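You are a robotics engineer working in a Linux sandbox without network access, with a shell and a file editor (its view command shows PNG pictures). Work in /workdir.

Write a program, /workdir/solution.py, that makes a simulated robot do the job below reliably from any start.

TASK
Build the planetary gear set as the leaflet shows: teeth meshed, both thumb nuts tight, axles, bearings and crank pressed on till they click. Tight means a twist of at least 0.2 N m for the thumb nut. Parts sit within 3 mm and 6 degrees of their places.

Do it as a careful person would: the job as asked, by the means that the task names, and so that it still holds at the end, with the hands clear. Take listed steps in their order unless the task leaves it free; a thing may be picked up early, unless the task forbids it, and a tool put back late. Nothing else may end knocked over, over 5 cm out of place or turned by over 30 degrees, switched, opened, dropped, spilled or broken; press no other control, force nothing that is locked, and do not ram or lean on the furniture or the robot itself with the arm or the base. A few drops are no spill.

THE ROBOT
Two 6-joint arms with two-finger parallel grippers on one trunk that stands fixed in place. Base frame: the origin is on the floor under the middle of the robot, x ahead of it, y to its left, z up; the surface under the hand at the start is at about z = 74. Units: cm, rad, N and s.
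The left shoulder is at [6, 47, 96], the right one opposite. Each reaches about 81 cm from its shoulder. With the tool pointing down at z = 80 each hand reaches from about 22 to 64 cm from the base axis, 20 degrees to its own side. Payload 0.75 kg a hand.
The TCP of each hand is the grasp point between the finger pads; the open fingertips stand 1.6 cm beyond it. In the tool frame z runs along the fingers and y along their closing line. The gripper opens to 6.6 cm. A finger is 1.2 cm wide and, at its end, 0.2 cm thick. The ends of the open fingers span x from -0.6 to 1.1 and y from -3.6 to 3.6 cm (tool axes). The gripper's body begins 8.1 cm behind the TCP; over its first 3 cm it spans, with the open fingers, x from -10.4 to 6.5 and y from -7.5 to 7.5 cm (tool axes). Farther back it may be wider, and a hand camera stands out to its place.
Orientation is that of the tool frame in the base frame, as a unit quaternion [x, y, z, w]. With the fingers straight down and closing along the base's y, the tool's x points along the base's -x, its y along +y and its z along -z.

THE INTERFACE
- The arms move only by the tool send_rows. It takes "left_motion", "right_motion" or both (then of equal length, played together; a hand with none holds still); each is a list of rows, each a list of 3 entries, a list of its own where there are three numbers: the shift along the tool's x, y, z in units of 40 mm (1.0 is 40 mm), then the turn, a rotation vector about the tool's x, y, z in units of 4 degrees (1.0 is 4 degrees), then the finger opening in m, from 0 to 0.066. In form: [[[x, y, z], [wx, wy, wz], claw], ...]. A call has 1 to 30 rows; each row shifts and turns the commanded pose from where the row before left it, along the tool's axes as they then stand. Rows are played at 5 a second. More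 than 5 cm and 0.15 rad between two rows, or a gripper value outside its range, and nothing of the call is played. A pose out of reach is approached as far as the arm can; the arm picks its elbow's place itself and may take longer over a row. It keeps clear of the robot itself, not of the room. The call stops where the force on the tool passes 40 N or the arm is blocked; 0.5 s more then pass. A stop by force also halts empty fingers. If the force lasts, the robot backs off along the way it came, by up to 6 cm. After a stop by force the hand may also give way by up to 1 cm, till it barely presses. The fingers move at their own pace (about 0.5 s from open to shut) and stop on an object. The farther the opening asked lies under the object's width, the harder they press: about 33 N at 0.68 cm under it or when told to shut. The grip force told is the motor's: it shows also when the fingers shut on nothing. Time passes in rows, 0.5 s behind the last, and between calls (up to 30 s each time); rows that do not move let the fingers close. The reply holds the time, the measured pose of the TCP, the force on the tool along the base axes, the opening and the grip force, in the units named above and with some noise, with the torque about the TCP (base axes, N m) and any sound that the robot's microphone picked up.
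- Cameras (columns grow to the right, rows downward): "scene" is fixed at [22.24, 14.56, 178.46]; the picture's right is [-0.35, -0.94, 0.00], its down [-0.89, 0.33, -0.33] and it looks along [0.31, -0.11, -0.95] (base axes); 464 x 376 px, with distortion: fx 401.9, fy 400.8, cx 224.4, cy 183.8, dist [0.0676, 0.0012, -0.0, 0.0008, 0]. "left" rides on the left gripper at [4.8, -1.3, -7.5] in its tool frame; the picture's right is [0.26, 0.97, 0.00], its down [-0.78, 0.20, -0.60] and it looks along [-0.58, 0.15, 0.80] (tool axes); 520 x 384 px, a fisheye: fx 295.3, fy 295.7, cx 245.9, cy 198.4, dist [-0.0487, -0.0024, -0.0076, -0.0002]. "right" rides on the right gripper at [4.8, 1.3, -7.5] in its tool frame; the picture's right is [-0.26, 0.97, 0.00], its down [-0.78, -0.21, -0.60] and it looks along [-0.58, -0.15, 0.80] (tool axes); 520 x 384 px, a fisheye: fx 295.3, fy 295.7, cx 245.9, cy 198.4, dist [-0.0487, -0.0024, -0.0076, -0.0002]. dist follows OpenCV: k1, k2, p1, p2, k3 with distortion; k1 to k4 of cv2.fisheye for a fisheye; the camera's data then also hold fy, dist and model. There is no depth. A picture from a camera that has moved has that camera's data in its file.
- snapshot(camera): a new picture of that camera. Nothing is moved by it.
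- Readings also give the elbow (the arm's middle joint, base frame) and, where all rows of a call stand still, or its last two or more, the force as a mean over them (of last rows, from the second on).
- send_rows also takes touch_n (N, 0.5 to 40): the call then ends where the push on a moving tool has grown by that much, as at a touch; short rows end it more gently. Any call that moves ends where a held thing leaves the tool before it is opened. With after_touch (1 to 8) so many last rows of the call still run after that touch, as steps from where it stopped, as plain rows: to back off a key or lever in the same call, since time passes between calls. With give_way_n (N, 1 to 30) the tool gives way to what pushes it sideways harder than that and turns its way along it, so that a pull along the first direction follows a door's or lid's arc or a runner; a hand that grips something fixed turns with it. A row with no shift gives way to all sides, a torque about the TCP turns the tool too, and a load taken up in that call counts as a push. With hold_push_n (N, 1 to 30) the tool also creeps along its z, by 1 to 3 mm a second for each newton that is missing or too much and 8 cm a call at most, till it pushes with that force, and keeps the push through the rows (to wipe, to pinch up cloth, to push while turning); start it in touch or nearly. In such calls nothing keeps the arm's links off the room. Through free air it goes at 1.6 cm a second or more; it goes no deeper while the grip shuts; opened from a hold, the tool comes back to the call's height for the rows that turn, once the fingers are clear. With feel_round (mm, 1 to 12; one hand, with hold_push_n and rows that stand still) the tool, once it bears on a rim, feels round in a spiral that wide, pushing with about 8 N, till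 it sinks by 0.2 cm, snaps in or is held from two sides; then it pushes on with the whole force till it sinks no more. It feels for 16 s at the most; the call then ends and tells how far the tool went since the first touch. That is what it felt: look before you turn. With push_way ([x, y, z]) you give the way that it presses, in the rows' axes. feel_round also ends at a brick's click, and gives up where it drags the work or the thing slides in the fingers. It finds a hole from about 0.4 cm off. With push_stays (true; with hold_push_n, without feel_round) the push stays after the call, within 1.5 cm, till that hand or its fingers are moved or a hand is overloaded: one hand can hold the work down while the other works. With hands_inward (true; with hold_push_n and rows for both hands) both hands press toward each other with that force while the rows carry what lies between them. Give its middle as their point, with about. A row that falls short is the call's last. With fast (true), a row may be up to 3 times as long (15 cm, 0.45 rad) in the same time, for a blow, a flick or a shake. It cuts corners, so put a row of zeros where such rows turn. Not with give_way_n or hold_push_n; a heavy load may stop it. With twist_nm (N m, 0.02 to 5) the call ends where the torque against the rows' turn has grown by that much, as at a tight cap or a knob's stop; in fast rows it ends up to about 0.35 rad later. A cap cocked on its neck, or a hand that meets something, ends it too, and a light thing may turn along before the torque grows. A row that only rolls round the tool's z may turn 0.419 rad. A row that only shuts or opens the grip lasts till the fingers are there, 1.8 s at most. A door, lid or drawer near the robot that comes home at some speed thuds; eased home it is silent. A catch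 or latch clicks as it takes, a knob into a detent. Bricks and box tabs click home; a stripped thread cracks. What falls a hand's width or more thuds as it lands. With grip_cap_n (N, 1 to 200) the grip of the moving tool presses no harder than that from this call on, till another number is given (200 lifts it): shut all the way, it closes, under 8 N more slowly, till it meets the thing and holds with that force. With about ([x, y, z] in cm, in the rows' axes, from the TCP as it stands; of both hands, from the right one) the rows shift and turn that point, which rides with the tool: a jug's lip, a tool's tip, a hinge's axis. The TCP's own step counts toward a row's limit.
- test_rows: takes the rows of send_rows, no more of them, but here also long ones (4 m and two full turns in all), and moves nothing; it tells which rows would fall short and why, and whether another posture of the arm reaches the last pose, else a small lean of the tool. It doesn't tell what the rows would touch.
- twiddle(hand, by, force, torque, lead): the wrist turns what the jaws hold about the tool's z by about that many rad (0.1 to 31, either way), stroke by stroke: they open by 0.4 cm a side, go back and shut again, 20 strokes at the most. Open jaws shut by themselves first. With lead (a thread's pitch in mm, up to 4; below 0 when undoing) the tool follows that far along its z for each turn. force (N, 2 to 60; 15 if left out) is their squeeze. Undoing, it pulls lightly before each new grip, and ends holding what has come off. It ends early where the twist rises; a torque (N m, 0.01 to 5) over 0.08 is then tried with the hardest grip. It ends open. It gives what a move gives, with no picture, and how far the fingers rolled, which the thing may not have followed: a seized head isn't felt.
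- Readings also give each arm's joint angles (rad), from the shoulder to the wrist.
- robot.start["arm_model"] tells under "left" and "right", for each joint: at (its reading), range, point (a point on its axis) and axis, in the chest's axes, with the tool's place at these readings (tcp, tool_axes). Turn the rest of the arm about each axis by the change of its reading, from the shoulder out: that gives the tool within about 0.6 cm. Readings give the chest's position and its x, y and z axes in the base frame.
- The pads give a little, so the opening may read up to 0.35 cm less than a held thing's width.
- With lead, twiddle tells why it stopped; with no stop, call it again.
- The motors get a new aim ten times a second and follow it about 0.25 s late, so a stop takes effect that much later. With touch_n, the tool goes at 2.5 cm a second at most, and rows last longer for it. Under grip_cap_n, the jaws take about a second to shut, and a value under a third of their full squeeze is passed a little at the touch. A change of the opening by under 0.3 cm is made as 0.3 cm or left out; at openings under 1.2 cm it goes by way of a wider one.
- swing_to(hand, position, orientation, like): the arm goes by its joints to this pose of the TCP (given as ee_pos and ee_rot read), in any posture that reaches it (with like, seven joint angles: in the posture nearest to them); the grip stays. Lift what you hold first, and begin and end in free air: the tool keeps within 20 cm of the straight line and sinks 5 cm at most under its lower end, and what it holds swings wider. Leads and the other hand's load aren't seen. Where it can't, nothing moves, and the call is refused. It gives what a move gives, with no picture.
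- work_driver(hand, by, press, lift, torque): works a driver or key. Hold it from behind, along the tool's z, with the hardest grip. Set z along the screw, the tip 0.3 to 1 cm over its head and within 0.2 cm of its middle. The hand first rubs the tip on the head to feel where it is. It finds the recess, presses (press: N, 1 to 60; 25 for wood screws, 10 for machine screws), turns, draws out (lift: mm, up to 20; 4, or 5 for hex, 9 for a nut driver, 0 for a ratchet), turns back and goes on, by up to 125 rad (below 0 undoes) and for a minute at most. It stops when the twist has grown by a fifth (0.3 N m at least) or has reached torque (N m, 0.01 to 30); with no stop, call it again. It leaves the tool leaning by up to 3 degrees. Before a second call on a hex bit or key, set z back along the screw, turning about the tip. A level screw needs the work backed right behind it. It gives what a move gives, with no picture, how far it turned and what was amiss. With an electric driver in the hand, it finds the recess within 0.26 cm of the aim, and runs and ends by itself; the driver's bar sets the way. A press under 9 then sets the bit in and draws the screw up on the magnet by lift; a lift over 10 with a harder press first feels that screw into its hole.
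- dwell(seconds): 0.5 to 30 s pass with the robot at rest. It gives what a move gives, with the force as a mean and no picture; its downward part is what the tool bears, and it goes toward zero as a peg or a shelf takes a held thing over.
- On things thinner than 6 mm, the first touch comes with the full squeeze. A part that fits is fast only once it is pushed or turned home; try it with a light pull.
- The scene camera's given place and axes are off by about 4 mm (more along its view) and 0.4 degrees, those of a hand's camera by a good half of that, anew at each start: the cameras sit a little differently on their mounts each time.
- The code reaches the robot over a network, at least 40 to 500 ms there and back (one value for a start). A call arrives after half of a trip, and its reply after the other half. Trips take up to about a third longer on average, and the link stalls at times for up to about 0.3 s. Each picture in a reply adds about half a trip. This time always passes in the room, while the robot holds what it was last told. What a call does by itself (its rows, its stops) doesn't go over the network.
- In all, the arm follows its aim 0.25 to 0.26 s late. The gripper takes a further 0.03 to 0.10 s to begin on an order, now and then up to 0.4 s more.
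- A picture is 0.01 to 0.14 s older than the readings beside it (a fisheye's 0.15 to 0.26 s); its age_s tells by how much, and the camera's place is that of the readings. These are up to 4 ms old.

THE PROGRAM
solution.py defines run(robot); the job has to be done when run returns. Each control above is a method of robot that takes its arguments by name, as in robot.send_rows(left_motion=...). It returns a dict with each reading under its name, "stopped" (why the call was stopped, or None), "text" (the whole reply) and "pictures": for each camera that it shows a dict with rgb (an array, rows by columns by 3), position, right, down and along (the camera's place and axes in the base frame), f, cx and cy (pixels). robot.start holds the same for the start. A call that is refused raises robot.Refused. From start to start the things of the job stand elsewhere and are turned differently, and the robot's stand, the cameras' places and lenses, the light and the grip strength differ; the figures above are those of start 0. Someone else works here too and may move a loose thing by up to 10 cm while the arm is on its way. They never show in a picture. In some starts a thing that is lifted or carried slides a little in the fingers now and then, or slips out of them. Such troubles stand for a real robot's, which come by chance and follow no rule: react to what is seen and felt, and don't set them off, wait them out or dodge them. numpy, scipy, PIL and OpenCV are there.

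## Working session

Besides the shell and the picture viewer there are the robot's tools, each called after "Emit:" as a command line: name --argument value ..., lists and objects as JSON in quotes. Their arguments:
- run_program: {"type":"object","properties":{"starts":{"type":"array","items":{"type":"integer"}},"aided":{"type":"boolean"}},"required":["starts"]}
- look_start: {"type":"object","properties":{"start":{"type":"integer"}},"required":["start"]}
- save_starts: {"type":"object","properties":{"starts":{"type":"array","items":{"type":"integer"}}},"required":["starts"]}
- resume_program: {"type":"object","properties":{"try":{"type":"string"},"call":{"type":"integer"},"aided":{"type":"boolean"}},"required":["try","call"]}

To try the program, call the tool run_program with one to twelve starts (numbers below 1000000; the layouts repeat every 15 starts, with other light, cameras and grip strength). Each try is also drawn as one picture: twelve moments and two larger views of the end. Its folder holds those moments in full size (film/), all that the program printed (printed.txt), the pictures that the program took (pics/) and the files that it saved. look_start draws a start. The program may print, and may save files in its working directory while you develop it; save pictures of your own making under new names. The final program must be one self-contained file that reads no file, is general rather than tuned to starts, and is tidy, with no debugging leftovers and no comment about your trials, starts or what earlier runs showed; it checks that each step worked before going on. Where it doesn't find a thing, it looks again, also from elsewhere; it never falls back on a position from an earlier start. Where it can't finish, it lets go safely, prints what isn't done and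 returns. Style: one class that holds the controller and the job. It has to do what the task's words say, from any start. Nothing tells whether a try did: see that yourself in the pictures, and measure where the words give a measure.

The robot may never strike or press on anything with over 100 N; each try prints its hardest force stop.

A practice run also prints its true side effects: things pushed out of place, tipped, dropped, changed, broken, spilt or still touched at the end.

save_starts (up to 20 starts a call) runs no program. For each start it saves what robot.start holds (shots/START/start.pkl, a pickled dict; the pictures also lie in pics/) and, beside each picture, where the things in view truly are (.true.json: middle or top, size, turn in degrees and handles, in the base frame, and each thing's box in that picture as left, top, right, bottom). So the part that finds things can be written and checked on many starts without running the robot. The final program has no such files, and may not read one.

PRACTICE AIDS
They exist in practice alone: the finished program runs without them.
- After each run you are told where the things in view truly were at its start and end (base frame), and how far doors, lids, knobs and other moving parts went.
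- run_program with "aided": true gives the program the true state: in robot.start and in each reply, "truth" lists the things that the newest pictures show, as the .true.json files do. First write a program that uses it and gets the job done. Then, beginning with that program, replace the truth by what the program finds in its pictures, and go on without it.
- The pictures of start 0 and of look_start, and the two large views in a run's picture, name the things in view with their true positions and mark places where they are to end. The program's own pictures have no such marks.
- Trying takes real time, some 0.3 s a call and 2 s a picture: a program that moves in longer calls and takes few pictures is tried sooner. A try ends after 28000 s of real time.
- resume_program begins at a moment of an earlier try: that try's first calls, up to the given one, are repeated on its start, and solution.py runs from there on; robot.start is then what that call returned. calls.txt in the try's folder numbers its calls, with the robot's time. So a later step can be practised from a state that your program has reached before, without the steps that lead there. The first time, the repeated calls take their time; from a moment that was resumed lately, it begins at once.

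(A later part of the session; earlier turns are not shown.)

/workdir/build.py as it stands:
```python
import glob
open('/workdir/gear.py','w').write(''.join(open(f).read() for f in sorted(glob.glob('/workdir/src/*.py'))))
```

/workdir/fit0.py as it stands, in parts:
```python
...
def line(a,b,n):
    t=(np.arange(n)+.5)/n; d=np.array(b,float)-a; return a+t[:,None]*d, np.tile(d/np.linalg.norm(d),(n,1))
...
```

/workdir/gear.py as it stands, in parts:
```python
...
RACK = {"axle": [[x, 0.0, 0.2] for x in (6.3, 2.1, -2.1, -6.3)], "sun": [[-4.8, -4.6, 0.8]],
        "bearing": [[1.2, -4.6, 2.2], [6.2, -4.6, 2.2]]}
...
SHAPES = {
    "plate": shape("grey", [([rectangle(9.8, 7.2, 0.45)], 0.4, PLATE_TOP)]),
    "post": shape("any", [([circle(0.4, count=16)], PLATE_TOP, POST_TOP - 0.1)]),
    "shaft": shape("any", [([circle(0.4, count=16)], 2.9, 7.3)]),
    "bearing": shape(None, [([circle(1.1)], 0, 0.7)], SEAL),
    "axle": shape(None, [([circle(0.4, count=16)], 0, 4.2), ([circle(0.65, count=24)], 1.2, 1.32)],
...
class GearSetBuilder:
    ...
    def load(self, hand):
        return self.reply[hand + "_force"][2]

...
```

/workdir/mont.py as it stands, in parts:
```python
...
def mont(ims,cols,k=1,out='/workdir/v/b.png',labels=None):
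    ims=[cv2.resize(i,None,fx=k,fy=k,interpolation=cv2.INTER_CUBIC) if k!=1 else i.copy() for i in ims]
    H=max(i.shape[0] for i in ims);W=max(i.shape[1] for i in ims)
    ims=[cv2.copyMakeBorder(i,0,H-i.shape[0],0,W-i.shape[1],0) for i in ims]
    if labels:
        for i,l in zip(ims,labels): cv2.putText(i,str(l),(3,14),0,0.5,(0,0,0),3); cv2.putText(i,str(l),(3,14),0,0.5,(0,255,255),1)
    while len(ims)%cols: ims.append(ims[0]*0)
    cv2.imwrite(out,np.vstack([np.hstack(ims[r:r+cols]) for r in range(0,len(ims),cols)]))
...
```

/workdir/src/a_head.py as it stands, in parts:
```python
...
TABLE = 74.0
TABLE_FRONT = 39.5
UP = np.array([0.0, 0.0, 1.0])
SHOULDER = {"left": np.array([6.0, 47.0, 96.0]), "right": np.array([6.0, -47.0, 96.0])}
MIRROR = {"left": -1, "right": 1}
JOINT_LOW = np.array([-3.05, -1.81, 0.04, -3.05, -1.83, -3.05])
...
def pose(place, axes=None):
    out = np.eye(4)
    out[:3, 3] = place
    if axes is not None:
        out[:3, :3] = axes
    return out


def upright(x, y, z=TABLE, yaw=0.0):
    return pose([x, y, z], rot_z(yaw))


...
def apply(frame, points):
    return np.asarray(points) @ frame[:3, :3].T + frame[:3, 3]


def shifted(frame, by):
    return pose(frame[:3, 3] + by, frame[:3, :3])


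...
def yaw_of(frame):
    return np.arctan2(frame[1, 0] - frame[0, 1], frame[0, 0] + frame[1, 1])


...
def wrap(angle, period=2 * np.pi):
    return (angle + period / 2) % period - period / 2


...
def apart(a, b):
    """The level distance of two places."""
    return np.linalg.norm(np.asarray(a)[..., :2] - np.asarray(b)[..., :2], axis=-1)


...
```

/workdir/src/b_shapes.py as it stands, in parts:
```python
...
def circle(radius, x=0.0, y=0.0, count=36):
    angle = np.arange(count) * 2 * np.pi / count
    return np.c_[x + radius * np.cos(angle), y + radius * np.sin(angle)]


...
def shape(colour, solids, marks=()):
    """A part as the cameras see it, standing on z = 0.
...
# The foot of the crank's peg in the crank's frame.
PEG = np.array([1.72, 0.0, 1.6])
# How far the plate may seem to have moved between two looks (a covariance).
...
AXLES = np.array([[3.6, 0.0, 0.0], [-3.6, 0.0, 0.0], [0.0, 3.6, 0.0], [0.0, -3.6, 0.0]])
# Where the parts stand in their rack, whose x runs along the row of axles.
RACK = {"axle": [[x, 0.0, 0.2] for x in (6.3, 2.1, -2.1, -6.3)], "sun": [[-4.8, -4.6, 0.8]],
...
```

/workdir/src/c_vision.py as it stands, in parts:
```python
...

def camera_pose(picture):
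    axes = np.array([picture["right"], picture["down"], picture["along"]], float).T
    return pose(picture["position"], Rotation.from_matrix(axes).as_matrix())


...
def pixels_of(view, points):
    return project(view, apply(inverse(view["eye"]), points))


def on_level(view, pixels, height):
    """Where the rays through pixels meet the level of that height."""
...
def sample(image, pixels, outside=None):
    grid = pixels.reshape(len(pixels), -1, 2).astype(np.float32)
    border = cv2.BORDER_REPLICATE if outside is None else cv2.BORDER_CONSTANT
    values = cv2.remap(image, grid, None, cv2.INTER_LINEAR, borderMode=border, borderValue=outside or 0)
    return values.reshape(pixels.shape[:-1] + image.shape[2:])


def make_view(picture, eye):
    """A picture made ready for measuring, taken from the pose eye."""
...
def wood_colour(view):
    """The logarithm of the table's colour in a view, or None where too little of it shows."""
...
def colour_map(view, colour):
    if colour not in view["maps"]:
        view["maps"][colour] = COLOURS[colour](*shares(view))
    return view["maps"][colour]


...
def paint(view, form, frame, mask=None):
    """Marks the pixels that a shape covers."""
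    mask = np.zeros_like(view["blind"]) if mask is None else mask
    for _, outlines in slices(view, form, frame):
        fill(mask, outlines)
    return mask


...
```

View /workdir/v/b.png

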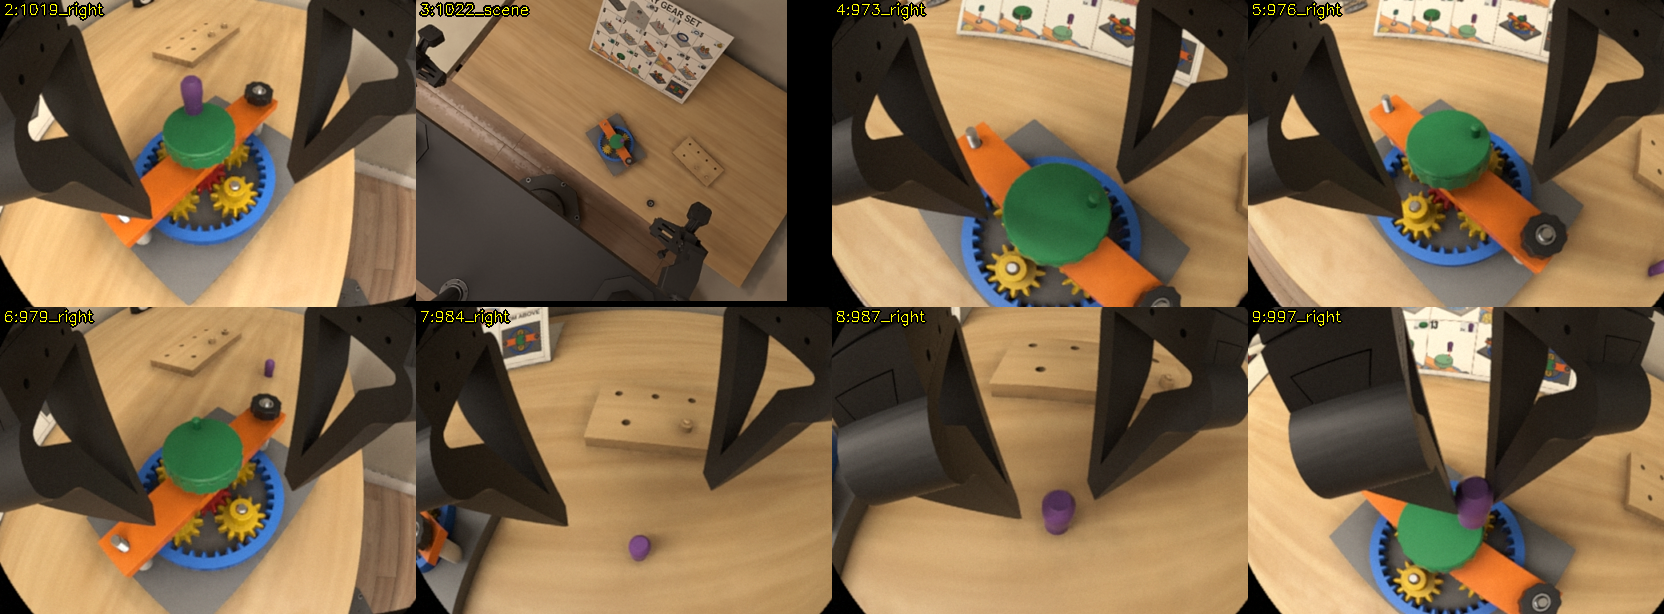

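```bash
cd /workdir; sed -i 's/PEG = np.array(\[1.72/PEG = np.array([1.8/' src/b_shapes.py; python3 build.py; ls shots | tr '\n' ' '; cat > ortho.py <<'E'
from off import *
def start(n): return pickle.load(open(f'/workdir/shots/{n}/start.pkl','rb'))
def sview(n):
    p=start(n)['pictures']['scene']; v=make_view(p,camera_pose(p)); v['wood']=wood_colour(v); v['raw']=p['rgb']; v['cam']='scene'; return v
K=4
def ortho(v,z=74):
    g=np.stack(np.meshgrid(np.arange(85,28,-1/K),np.arange(48,-62,-1/K),indexing='ij'),-1); g=np.dstack([g,np.full(g.shape[:2],z)])
    return np.ascontiguousarray(sample(v['raw'],pixels_of(v,g))[...,::-1])
def px(p): return (int((48-p[1])*K*16),int((85-p[0])*K*16))
if __name__=='__main__':
    ims=[]; L=[0,1,2,3,4,20,6,7,8,9,10,11,12,13,14]
    for n in L:
        im=ortho(sview(n)); cv2.circle(im,px((6,-47)),int(56.5*K*16),(0,0,255),1,cv2.LINE_AA,4); cv2.circle(im,px((6,47)),int(56.5*K*16),(255,0,0),1,cv2.LINE_AA,4)
        cv2.line(im,px((39.5,48)),px((39.5,-62)),(0,255,0),1,8,4); ims.append(im)
    mont(ims,4,labels=L)
E
python3 ortho.py
```

```text
0 1 10 11 12 13 14 15 16 17 18 19 2 20 21 22 23 24 25 26 27 28 29 3 35 4 5 50 6 65 7 8 9 
```

View /workdir/v/b.png

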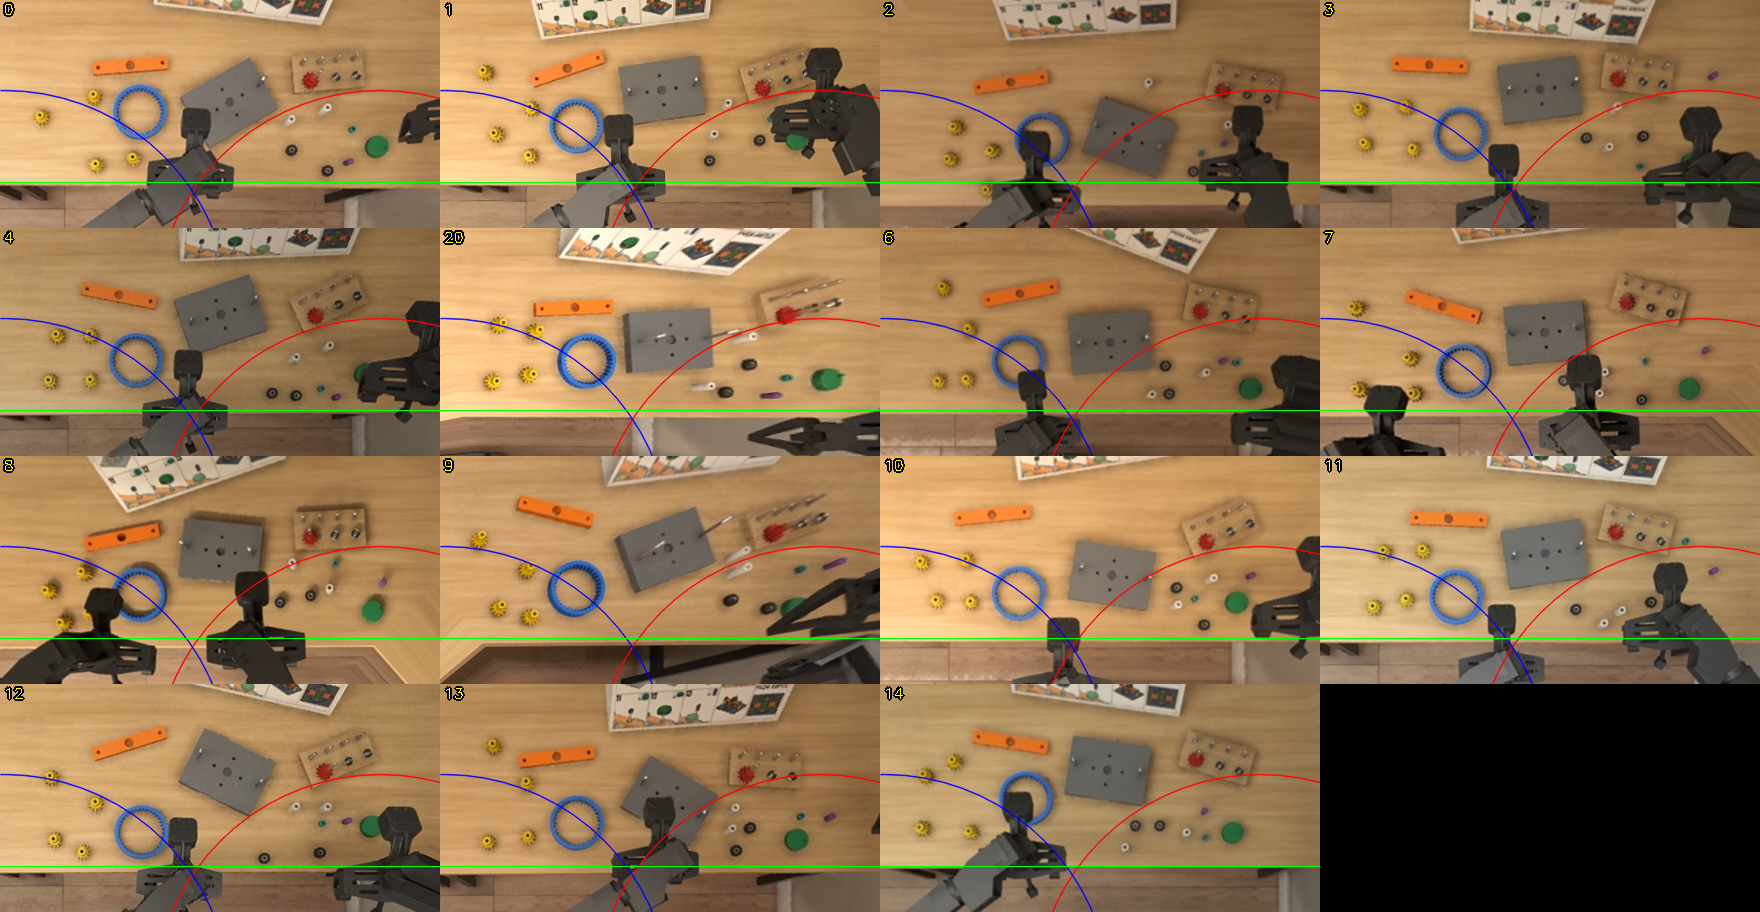

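```bash
cd /workdir && cat >> src/c_vision.py <<'E'


def blobs(view, colour):
    """The patches of a colour, each cut off at half its own strength, as lists of pixels."""
    strength = np.where(view["blind"] == 0, colour_map(view, colour), 0)
    count, labels, boxes, _ = cv2.connectedComponentsWithStats((strength > FAINTEST[colour]).astype(np.uint8))
    for label, (left, top, width, height, area) in enumerate(boxes):
        if label and area >= 6:
            box = np.s_[top:top + height, left:left + width]
            inside = np.where(labels[box] == label, strength[box], 0)
            strong = inside > 0.5 * np.percentile(inside[inside > 0], 85)
            count, pieces = cv2.connectedComponents(strong.astype(np.uint8))
            for piece in np.flatnonzero(np.bincount(pieces[strong]) >= 6):
                yield np.argwhere(pieces == piece)[:, ::-1] + [left, top]


def match(view, form, frame, pixels):
    """Shifts a shape onto a blob; gives its frame and the share of their pixels that both have."""
    level = frame[2, 3] + form["height"] / 2
    for last in (False, False, True):
        covered = paint(view, form, frame) & ~view["blind"]
        if not covered.any():
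            return frame, 0.0
        if not last:
            seen, drawn = on_level(view, [pixels.mean(axis=0), cv2.findNonZero(covered).mean(axis=(0, 1))], level)
            frame = shifted(frame, seen - drawn)
    both = np.count_nonzero(covered[pixels[:, 1], pixels[:, 0]])
    return frame, both / (len(pixels) + np.count_nonzero(covered) - both)


def sightings(view, kind, height=TABLE):
    """The (frame, likeness) pairs of all that looks like an upright part with its foot at a height."""
    form, found = SHAPES[kind], []
    for pixels in blobs(view, form["colour"]):
        spots = on_level(view, pixels[::len(pixels) // 400 + 1], height + form["height"] / 2)[:, :2]
        spread, axes = np.linalg.eigh(np.cov(spots.T))
        x, y = spots.mean(axis=0)
        size = np.sqrt(max(spread[1], 0)) / max(form["radius"], form["height"] / 3)
        if BENCH[0, 0] < x < BENCH[1, 0] and BENCH[0, 1] < y < BENCH[1, 1] and 0.15 < size < 2.0:
            yaw = wrap(np.arctan2(axes[1, 1], axes[0, 1]) + np.pi / 2, np.pi) - np.pi / 2
            found.append(match(view, form, upright(x, y, height, yaw), pixels))
    return sorted(found, key=lambda pair: -pair[1])


def rack_frame(view, sun):
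    """The rack's frame, from the sun gear in it and from the turn at which steel shows in its other places."""
    steel = [[x, y, z + rise] for kind, rises in (("axle", (1.3, 2.2, 3.1, 4.0)), ("bearing", (0.3, 0.5, 0.7)))
             for x, y, z in RACK[kind] for rise in rises]
    frames = [upright(*sun[:2, 3], TABLE, yaw) @ pose(-np.array(RACK["sun"][0]) * [1, 1, 0])
              for yaw in np.radians(np.arange(360))]
    strength = cv2.GaussianBlur(colour_map(view, "steel"), (0, 0), 1.0)
    scores = sample(strength, pixels_of(view, np.array([apply(frame, steel) for frame in frames])), 0.0)
    return frames[np.argmax(np.sqrt(np.clip(scores, 0, 0.4)).mean(axis=1))]


def table_front(view):
    """The x at which the table's wood begins."""
    xs = np.arange(BENCH[0, 0] + 12, BENCH[0, 0] - 3, -0.25)
    grid = np.stack(np.meshgrid(xs, np.arange(-25.0, 20), [TABLE], indexing="ij"), axis=-1)[:, :, 0]
    colours = np.median(np.log(sample(view["rgb"], pixels_of(view, grid)) + 12), axis=1)
    change = np.linalg.norm(colours[4:] - colours[:-4], axis=1)
    return xs[2 + np.argmax(change > 0.6 * change.max())]
E
python3 - <<'E'
s=open('/workdir/src/c_vision.py').read()
s=s.replace('''

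def camera_pose(''','''FAINTEST = {"steel": 0.25, "grey": 0.45, "dark": 0.6, "white": 0.35, "yellow": 0.3, "orange": 0.2, "red": 0.25,
            "blue": 0.3, "green": 0.2, "purple": 0.2}


def camera_pose(''',1)
open('/workdir/src/c_vision.py','w').write(s)
s=open('/workdir/src/a_head.py').read()
s=s.replace('''TABLE_FRONT = 39.5
''','''TABLE_FRONT = 39.5
# The corners of the area in which parts are looked for.
BENCH = np.array([[33.0, -66.0], [75.0, 56.0]])
''')
open('/workdir/src/a_head.py','w').write(s)
E
python3 build.py; cat > surv.py <<'E'
from ortho import *
import json,time
for n in [0,1,2,3,4,20,6,7,8,9,10,11,12,13,14,15,17,19,23,24,29,35,50,65]:
    v=sview(n); T=json.load(open(f'/workdir/shots/{n}/pics/000_scene.true.json')); T=T if isinstance(T,list) else T['things']; t0=time.time()
    out=f'{n:2d} front {table_front(v):.1f} '; off=None
    for kind in ('plate','ring','bridge','planet','sun','sleeve','nut','collar','crank','knob'):
        S=[s for s in sightings(v,kind,TABLE+(.8 if kind=='sun' else 0)) if s[1]>.2]; tr=[t for t in T if KIND.get(t['name'])==kind]; out+=f'| {kind[:3]} '
        for f,q in S[:6]:
            d=min([(apart(f[:3,3],t['centre']),i) for i,t in enumerate(tr)],default=None)
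            if kind=='plate' and off is None: off=np.array(tr[0]['centre'][:2])-f[:2,3]
            out+=f'{q:.2f}'[1:]+('' if d is None else '!' if d[0]>2.5 else f'({apart(f[:2,3]+off,tr[d[1]]["centre"])*10:.0f})')+' '
            if kind in('plate','bridge') and d and d[0]<2.5: out+='y%.0f '%np.degrees(wrap(yaw_of(f)-np.radians(tr[0]['yaw']),np.pi))
        if kind=='sun' and S: out+='y%.0f '%np.degrees(wrap(yaw_of(rack_frame(v,S[0][0]))-np.radians([t for t in T if 'sun' in t['name']][0]['yaw'])))
    print(out,'%.1fs'%(time.time()-t0))
E
python3 surv.py
```

```text
 0 front 38.5 | pla .27! .26! | rin .74(537) | bri .73(538) y-0 | pla .79(537) .78(537) .77(536) .75(535) | sun .60(531) .23! y-1 | sle .52(536) .51(537) .35! .29! .25! .21! | nut .78 .64 .60 .38 | col .48(533) | cra .79 | kno .73 .53 .51 .49 .39 .38  0.2sTraceback (most recent call last):
  File "/workdir/surv.py", line 11, in <module>
    out+=f'{q:.2f}'[1:]+('' if d is None else '!' if d[0]>2.5 else f'({apart(f[:2,3]+off,tr[d[1]]["centre"])*10:.0f})')+' '
                                                                             ~~~~~~~^~~~
TypeError: unsupported operand type(s) for +: 'float' and 'NoneType'
```

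```bash
cd /workdir && sed -i 's/; off=None/; off=np.zeros(2)/; /if kind==.plate. and off is None/d' surv.py && python3 surv.py; cat > maps.py <<'E'
from ortho import *
import sys
ims=[];lab=[]
for n in map(int,sys.argv[1].split(',')):
    v=sview(n)
    g=np.stack(np.meshgrid(np.arange(78,33,-1/K),np.arange(10,-58,-1/K),indexing='ij'),-1); g=np.dstack([g,np.full(g.shape[:2],75)]); P=pixels_of(v,g)
    ims.append(np.ascontiguousarray(sample(v['raw'],P)[...,::-1])); lab.append(n)
    for c in sys.argv[2].split(','):
        m=sample(colour_map(v,c),P); ims.append(cv2.applyColorMap(np.clip(m*200+40,0,255).astype(np.uint8),cv2.COLORMAP_TURBO)); lab.append(c)
mont(ims,1+len(sys.argv[2].split(',')),1.2,labels=lab)
E
python3 maps.py 0,8,20,6 grey,white,purple,dark
```

```text
 0 front 38.5 | pla .27! .26! | rin .74(5) | bri .73(5) y-0 | pla .79(7) .78(6) .77(4) .75(6) | sun .60(3) .23! y-1 | sle .52(2) .51(3) .35! .29! .25! .21! | nut .78 .64 .60 .38 | col .48(2) | cra .79 | kno .73 .53 .51 .49 .39 .38  0.1s
 1 front 41.8 | pla | rin .74(5) | bri .71(8) y0 | pla .77(6) .76(5) .72(6) .69(5) | sun .64(2) .22! y1 | sle .48(7) .46! .45(6) .30! .20! | nut .71 .65 .59 .42 .41 .40 | col .35(1) .21! | cra .63 | kno .57 .45 .44 .43 .43 .43  0.2s
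 2 front 34.0 | pla .95(7) y-1 | rin .37(15) | bri .68(4) y0 | pla .68(4) .68(3) .67(3) .43(3) | sun .59(3) y1 | sle .52(4) .39! .32(8) .30! .29! .27! | nut .79 .38 .33 .32 | col .54(5) | cra | kno .81 .65 .64 .45 .45 .44  0.1s
 3 front 39.2 | pla .98(6) y0 .26! .20! | rin .74(6) | bri .75(6) y-0 | pla .78(6) .77(6) .74(7) .74(6) | sun .54(4) y-0 | sle .49(6) .44(8) .32! | nut .79 .69 .51 | col .67! .46(6) | cra | kno .75 .60 .53 .52 .52 .50  0.2s
 4 front 39.0 | pla .25! | rin .75(5) | bri .74(4) y0 | pla .78(5) .76(6) .73(4) .67(4) | sun .60(7) .27! y0 | sle .51! .49(5) .46! .36! .34(7) .28! | nut .78 .64 .60 .41 .40 .39 | col .52(6) .37! | cra .26 | kno .66 .60 .54 .53 .52 .49  0.2s
20 front 38.0 | pla .96(4) y2 .31! | rin .81(5) | bri .78(3) y1 | pla .85(2) .84(5) .84(2) .83(4) .33! | sun .60(6) .24! y-1 | sle .59(12) .53(12) .22! | nut .82! .67(6) .61(6) .33! .21! | col .38(9) | cra .72 | kno .76 .29  0.1s
 6 front 38.8 | pla .98(4) y-1 | rin .28(16) | bri .76(3) y-0 | pla .79(3) .78(3) .76(3) .72(3) | sun .59(3) y0 | sle .53(2) .42(3) .32! .29! .21! .21! | nut .80 .55 .53 .36 | col .48(4) | cra .79 | kno .75 .49 .48 .45 .43 .42  0.2s
 7 front 38.2 | pla .28! | rin .68(11) | bri .69(10) y0 | pla .73(13) .68(11) .64(12) .64(12) | sun .54(11) y1 | sle .40(11) .33(10) | nut .78 .75 .67 .35 .33 .30 | col .57(11) | cra .83 | kno .67 .51 .48 .48 .47 .43  0.1s
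 8 front 40.5 | pla .34! | rin .48(15) | bri .86(11) y0 | pla .78(13) .77(13) .77(12) .31(18) | sun .60(11) y2 | sle .61(8) .60(9) .39! .22! | nut .65 .62 .58 .57 .51 .49 | col .58(8) | cra .90 | kno .89 .56 .55 .54 .52 .50  0.2s
 9 front 38.2 | pla .96(9) y-0 .30! | rin .81(6) | bri .80(8) y1 | pla .88(7) .87(5) .84(6) .83(5) | sun .66(10) y1 | sle .61(8) .56(9) .42! .32! .24! .23! | nut .80 .73 .66 .28 .22 | col .38(9) | cra .33 | kno .74 .54 .28 .27 .23 .23  0.1s
10 front 39.0 | pla .97(8) y2 .25! | rin .74(5) | bri .69(7) y1 | pla .76(5) .75(6) .68(5) .67(4) | sun .55(5) y0 | sle .54(9) .45(11) .43! .36! .34! .34! | nut .73 .65 .54 .40 .22 | col .47(7) | cra .79 | kno .80 .57 .57 .41 .38 .32  0.1s
11 front 38.8 | pla .97(5) y1 .29! .27! | rin .78(5) | bri .74(5) y-0 | pla .81(5) .79(6) .79(5) .77(5) | sun .56(3) y0 | sle .47(6) .44(4) .34! .29! | nut .84 .74 .57 | col .49(5) | cra | kno .72 .64 .58 .50 .47 .46  0.1s
12 front 38.5 | pla .98(4) y-1 | rin .75(4) | bri .76(4) y1 | pla .80(4) .80(4) .76(5) .73(3) | sun .61(4) y-1 | sle .42(2) .34(5) .29! .21! .20! | nut .86 .73 .60 .37 .34 .24 | col .48(2) | cra .75 | kno .70 .55 .53 .50 .42 .39  0.2s
13 front 38.2 | pla .32! .26! | rin .75(8) | bri .79(9) y0 | pla .79(10) .78(9) .77(9) .77(9) | sun .62(9) y1 | sle .43(3) .42! .37(1) .37! .27! .26! | nut .77 .68 .65 .42 | col .41(5) | cra .79 | kno .80 .49 .46 .45 .42 .39  0.1s
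14 front 39.8 | pla .97(10) y1 | rin .32(23) | bri .73(9) y0 | pla .73(9) .73(8) .72(9) .71(9) | sun .54(7) y2 | sle .58(11) .49(13) .39! .34! .33! .29! | nut .75 .46 .44 .43 .42 .42 | col .50(11) | cra .78 | kno .74 .43 .41 .34 .26 .24  0.1s
15 front 42.0 | pla .28! | rin .71(8) | bri .74(9) y-0 | pla .76(9) .74(9) .70(8) .69(8) | sun .50(6) y-1 | sle .63(9) .35(10) .30! .27! | nut .79 .68 .56 .40 .26 .26 | col .48(8) .24! | cra .63 | kno .82 .62 .59 .55 .53 .51  0.2s
17 front 43.5 | pla .96(9) y1 | rin .55(4) | bri .71(10) y-0 | pla .75(9) .71(8) .64(8) .62(8) | sun .55(12) y-0 | sle .43(7) .36(9) .30! .23! .21! .21! | nut .78 .60 .57 .39 .31 .28 | col .64(9) .59! | cra | kno .94 .64 .63 .59 .57 .49  0.2s
19 front 38.5 | pla .94(4) y-3 | rin .32(12) | bri .76(8) y-0 | pla .79(8) .77(9) .72(6) .71(7) | sun .56(9) y1 | sle .56(6) .48(7) .34! .31! .27! .25! | nut .72 .62 .50 .28 .28 | col .62(7) .41! | cra | kno .69 .53 .44 .44 .43 .43  0.2s
23 front 44.5 | pla | rin | bri .68(3) y-0 | pla .68(7) .62(6) .60(7) .59(6) | sun .55(5) y2 | sle .46(12) .25! | nut .73 .65 .54 .40 .33 .30 | col .52(5) | cra .80 | kno .62 .51 .50 .49 .49 .48  0.2s
24 front 38.2 | pla .25! | rin .74(6) | bri .76(6) y0 | pla .80(6) .78(5) .75(6) .73(6) | sun .55(7) y-1 | sle .52(4) .44! .40(3) .35! .35! | nut .78 .78 .59 .29 .24 .24 | col .35(5) .24! | cra .58 | kno .74 .62 .57 .53 .52 .50  0.2s
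29 front 39.0 | pla .93(8) y4 | rin .39(13) | bri .71(9) y-0 | pla .81(6) .80(7) .69(6) .62(7) | sun .65(5) y-0 | sle .47(9) .33! .28(11) .27! .25! | nut .73 .64 .55 .23 .21 | col .50(7) | cra .72 | kno .73 .69 .50 .49 .49 .44  0.1s
35 front 39.0 | pla .96(10) y0 .36! | rin .37(9) | bri .78(16) y-0 | pla .79(19) .78(20) .75(21) .73(19) | sun .65(13) y-0 | sle .53! .51(14) .47! .46(16) .41! .40! | nut .66 .63 .50 .49 .46 .44 | col .64(12) | cra .85 | kno .83 .57 .56 .51 .51 .51  0.2s
50 front 39.2 | pla .99(10) y1 .29! | rin | bri .80(11) y1 | pla .82(12) .80(13) .80(11) .76(12) | sun .58(11) y-0 | sle .52(10) .46! .46(12) .34! .30! .27! | nut .78 .58 .56 .56 .43 .39 | col .46(10) | cra .81 | kno .79 .65 .63 .59 .51 .50  0.2s
65 front 38.2 | pla .95(9) y-2 .28! | rin .72(5) | bri .73(8) y1 | pla .84(5) .80(5) .77(5) .75(6) | sun .47(11) y-0 | sle .57(6) .43! .40! .32(3) .32! .31! | nut .81! .62! .46(12) .44! | col .28! | cra .60 | kno .60 .57 .42 .42 .40 .40  0.2s
```

View /workdir/v/b.png

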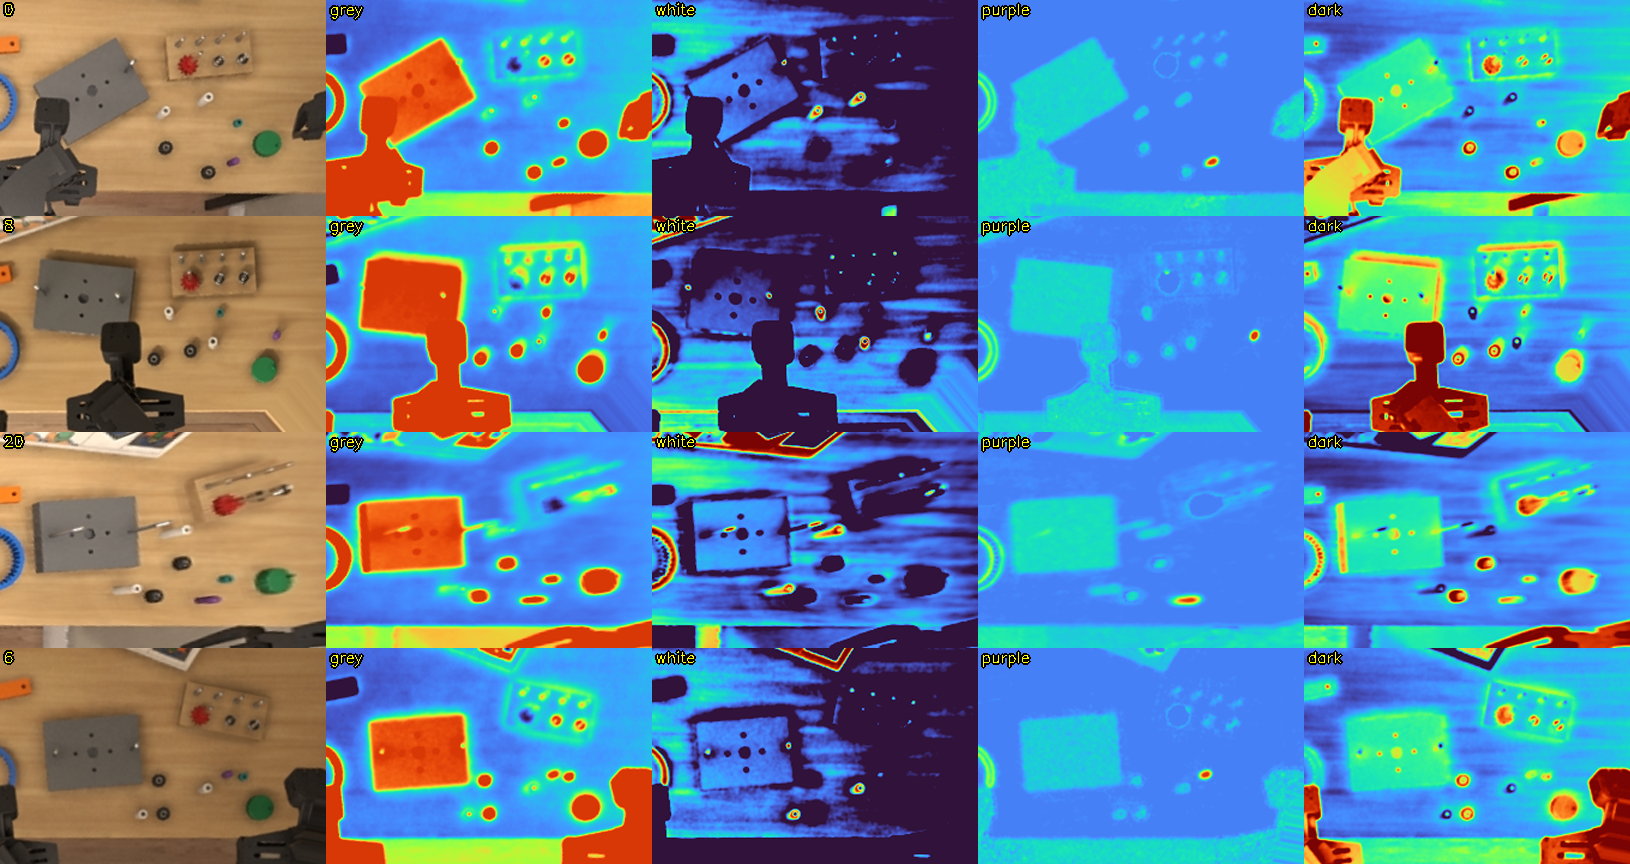

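```bash
cd /workdir && python3 - <<'E'
import pickle,numpy as np
for n in [0,1,2,3,4,20,6,7,8,9,10,11,12,13,14]:
    s=pickle.load(open(f'shots/{n}/start.pkl','rb')); p=s['pictures']['scene']
    print(n,np.round(p['position']),round(p['f']),p['rgb'].shape[:2],np.round(s['left_ee_pos']),np.round(s['right_ee_pos']),np.round(s['chest position']))
E
python3 - <<'E'
s=open('/workdir/src/c_vision.py').read()
s=s.replace('''FAINTEST = {"steel": 0.25, "grey": 0.45, "dark": 0.6, "white": 0.35, "yellow": 0.3, "orange": 0.2, "red": 0.25,
            "blue": 0.3, "green": 0.2, "purple": 0.2}
''','''# The least strength at which a pixel counts as a vivid colour, or else as a neutral one.
VIVID = {"yellow": 0.3, "orange": 0.2, "red": 0.25, "blue": 0.45, "green": 0.3, "purple": 0.45}
NEUTRAL = {"steel": 0.25, "grey": 0.45, "dark": 0.6, "white": 0.4}
''')
s=s.replace('''    strength = np.where(view["blind"] == 0, colour_map(view, colour), 0)
    count, labels, boxes, _ = cv2.connectedComponentsWithStats((strength > FAINTEST[colour]).astype(np.uint8))
''','''    strength, barred = colour_map(view, colour), view["blind"] > 0
    if colour in NEUTRAL:
        barred |= np.any([colour_map(view, other) > least for other, least in VIVID.items()], axis=0)
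    if colour == "white":
        strength = strength - cv2.medianBlur(np.clip(strength * 100, 0, 255).astype(np.uint8), 61) / 100
    lit = (strength > {**VIVID, **NEUTRAL}[colour]) & ~barred
    count, labels, boxes, _ = cv2.connectedComponentsWithStats(lit.astype(np.uint8))
''')
open('/workdir/src/c_vision.py','w').write(s)
s=open('/workdir/src/b_shapes.py').read()
s=s.replace('''# Where the parts stand in their rack''','''# The parts that are told by their colour, the large ones first; axles and bearings are found by their rack.
KIT = {"plate": 1, "ring": 1, "bridge": 1, "sun": 1, "crank": 1, "planet": 4, "knob": 1, "collar": 1, "nut": 2,
       "sleeve": 2}
# Where the parts stand in their rack''')
open('/workdir/src/b_shapes.py','w').write(s)
E
python3 build.py; python3 - <<'E'
import re
s=open('/workdir/surv.py').read()
s=s.replace("('plate','ring','bridge','planet','sun','sleeve','nut','collar','crank','knob')","('plate','ring','sleeve','nut','collar','crank','knob')")
open('/workdir/surv.py','w').write(s)
E
python3 surv.py
```

```text
0 [ 22.  15. 178.] 402 (376, 464) [35.  5. 97.] [ 44. -38. 102.] [ 0. -0. 96.]
1 [ 27.   2. 184.] 411 (376, 464) [ 35.   3. 101.] [ 46. -31. 100.] [-0.  0. 96.]
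2 [ 34. -17. 184.] 365 (376, 464) [35.  2. 99.] [ 38. -35. 100.] [-0. -0. 96.]
3 [ 26.  11. 184.] 406 (376, 464) [ 28.   6. 104.] [ 34. -25. 106.] [ 0. -0. 96.]
4 [ 28.  12. 182.] 399 (376, 464) [35.  5. 97.] [ 39. -29. 107.] [ 0.  0. 96.]
20 [ 36.  74. 146.] 389 (376, 464) [ 35.   3. 100.] [ 21. -69. 100.] [ 0.  0. 96.]
6 [ 38.   8. 181.] 418 (376, 464) [34.  8. 97.] [ 36. -31. 104.] [ 0. -0. 96.]
7 [ 33. -33. 180.] 352 (376, 464) [ 28.   5. 105.] [ 33. -25. 107.] [ 0. -0. 96.]
8 [ 31. -32. 177.] 412 (376, 464) [35.  5. 97.] [ 35. -22. 105.] [ 0.  0. 96.]
9 [ 13.  66. 141.] 434 (376, 464) [ 28.   6. 105.] [ 41. -31. 101.] [-0.  0. 96.]
10 [ 33.  13. 180.] 363 (376, 464) [ 28.   6. 106.] [ 40. -31. 106.] [ 0.  0. 96.]
11 [ 20.  14. 214.] 513 (376, 464) [ 28.   6. 105.] [ 35. -23. 107.] [-0.  0. 96.]
12 [ 29.  16. 182.] 433 (376, 464) [34.  8. 97.] [ 33. -25. 105.] [ 0. -0. 96.]
13 [ 24.  20. 181.] 373 (376, 464) [35.  2. 96.] [ 41. -40. 108.] [-0. -0. 96.]
14 [ 24. -11. 196.] 440 (376, 464) [ 35.   6. 103.] [ 22. -68.  99.] [ 0. -0. 96.]
 0 front 38.5 | pla .27! | rin .74(5) | sle .55! .51(2) .49(3) | nut .64 .60 | col .46(2) | cra .79 | kno .73  0.1s
 1 front 41.8 | pla | rin .74(5) | sle .51! .48(7) .40(7) | nut .65 .59 .42 .41 .40 .37 | col .23(0) .21! | cra .63 | kno  0.1s
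 2 front 34.0 | pla .95(7) y-1 | rin .36(15) | sle .52(4) .43! .29! .26! .26! .25(9) | nut .38 .33 .32 | col .34(5) | cra | kno .79  0.1s
 3 front 39.2 | pla .98(6) y0 .20! | rin .74(6) | sle .49(6) .47! .42(8) .24! | nut .69 .51 | col .67! .43(6) | cra | kno .72  0.1s
 4 front 39.0 | pla | rin .75(5) | sle .59! .48(5) .28(7) | nut .64 .60 .41 .40 .39 .32 | col .52(6) .37! | cra .26 | kno .61  0.1s
20 front 38.0 | pla .96(4) y2 | rin .81(5) | sle .58(12) .51(12) .26! | nut .67(6) .61(6) | col .38(9) | cra .72 | kno .58  0.1s
 6 front 38.8 | pla .98(4) y-1 | rin .28(16) | sle .52(1) .42(3) .25! | nut .55 .53 | col .48(4) | cra .79 | kno .75  0.1s
 7 front 38.2 | pla | rin .68(11) | sle .40(11) .39! .33(10) | nut .75 .67 .33 .30 | col .47(10) | cra .83 | kno .67 .23  0.1s
 8 front 40.5 | pla .38! | rin .48(15) | sle .61(8) .59(8) .30! | nut .65 .62 .35 .34 .34 .25 | col .58(8) | cra .90 | kno .89  0.1s
 9 front 38.2 | pla .96(9) y-0 | rin .81(6) | sle .61(8) .56(9) | nut .80 .66 | col .38(9) | cra .33 | kno .71  0.1s
10 front 39.0 | pla .97(8) y2 | rin .74(5) | sle .71! .52(9) .45(11) | nut .65 .54 .22 | col .32(8) | cra .79 | kno .60  0.1s
11 front 38.8 | pla .97(5) y1 .29! | rin .78(5) | sle .60! .40(6) .36(4) .32! | nut .84 .57 | col .47(5) | cra | kno .72  0.1s
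12 front 38.5 | pla .98(4) y-1 | rin .75(4) | sle .58! .39(2) .26(4) | nut .86 .60 .37 .34 .24 | col .48(2) | cra .75 | kno .70  0.1s
13 front 38.2 | pla .32! | rin .75(8) | sle .42(2) .37(1) .29! | nut .68 .65 | col .37(5) | cra .79 | kno .71  0.1s
14 front 39.8 | pla .97(10) y1 | rin .32(23) | sle .58(11) .49(12) .42! .41! .36! | nut .46 .43 .42 .42 | col .41(10) | cra .78 | kno .74  0.1s
15 front 42.0 | pla | rin .71(8) | sle .63(9) .41! .38! .30(8) .24! | nut .68 .56 .40 .26 .26 | col .33(9) .24! | cra .63 | kno .54  0.1s
17 front 43.5 | pla .96(9) y1 | rin .55(4) | sle .43(7) .42! .37! .36(9) .23! .21! | nut .60 .57 .39 .31 .28 .27 | col .61! .43(9) | cra | kno .81  0.1s
19 front 38.5 | pla .94(4) y-3 | rin .32(12) | sle .56(6) .46(6) .36! .28! .23! | nut .62 .50 .28 .28 | col .47(6) .42! | cra | kno .69  0.1s
23 front 44.5 | pla | rin | sle .46(12) | nut .65 .54 .40 .30 .29 .23 | col .49(5) | cra .80 | kno .60  0.1s
24 front 38.2 | pla | rin .74(6) | sle .52(4) .40(3) | nut .78 .59 .29 .24 .23 | col .34(6) .24! | cra .58 | kno .66  0.1s
29 front 39.0 | pla .93(8) y4 | rin .39(13) | sle .64! .47(9) .24(11) | nut .64 .55 .23 | col .46(7) | cra .72 | kno .73  0.1s
35 front 39.0 | pla .96(10) y0 .38! | rin .37(9) | sle .51(14) .46(16) .42! .23! .21! .21! | nut .63 .50 .49 .46 .33 .32 | col .48(12) | cra .85 | kno .77  0.1s
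50 front 39.2 | pla .99(10) y1 .29! | rin | sle .52(10) .46(12) .28! .23! | nut .58 .56 .56 .43 .22 | col .46(10) | cra .81 | kno .79  0.1s
65 front 38.2 | pla .95(9) y-2 | rin .72(5) | sle .56(5) .24(2) | nut .46(12) .44! | col .28! | cra .60 | kno  0.1s
```

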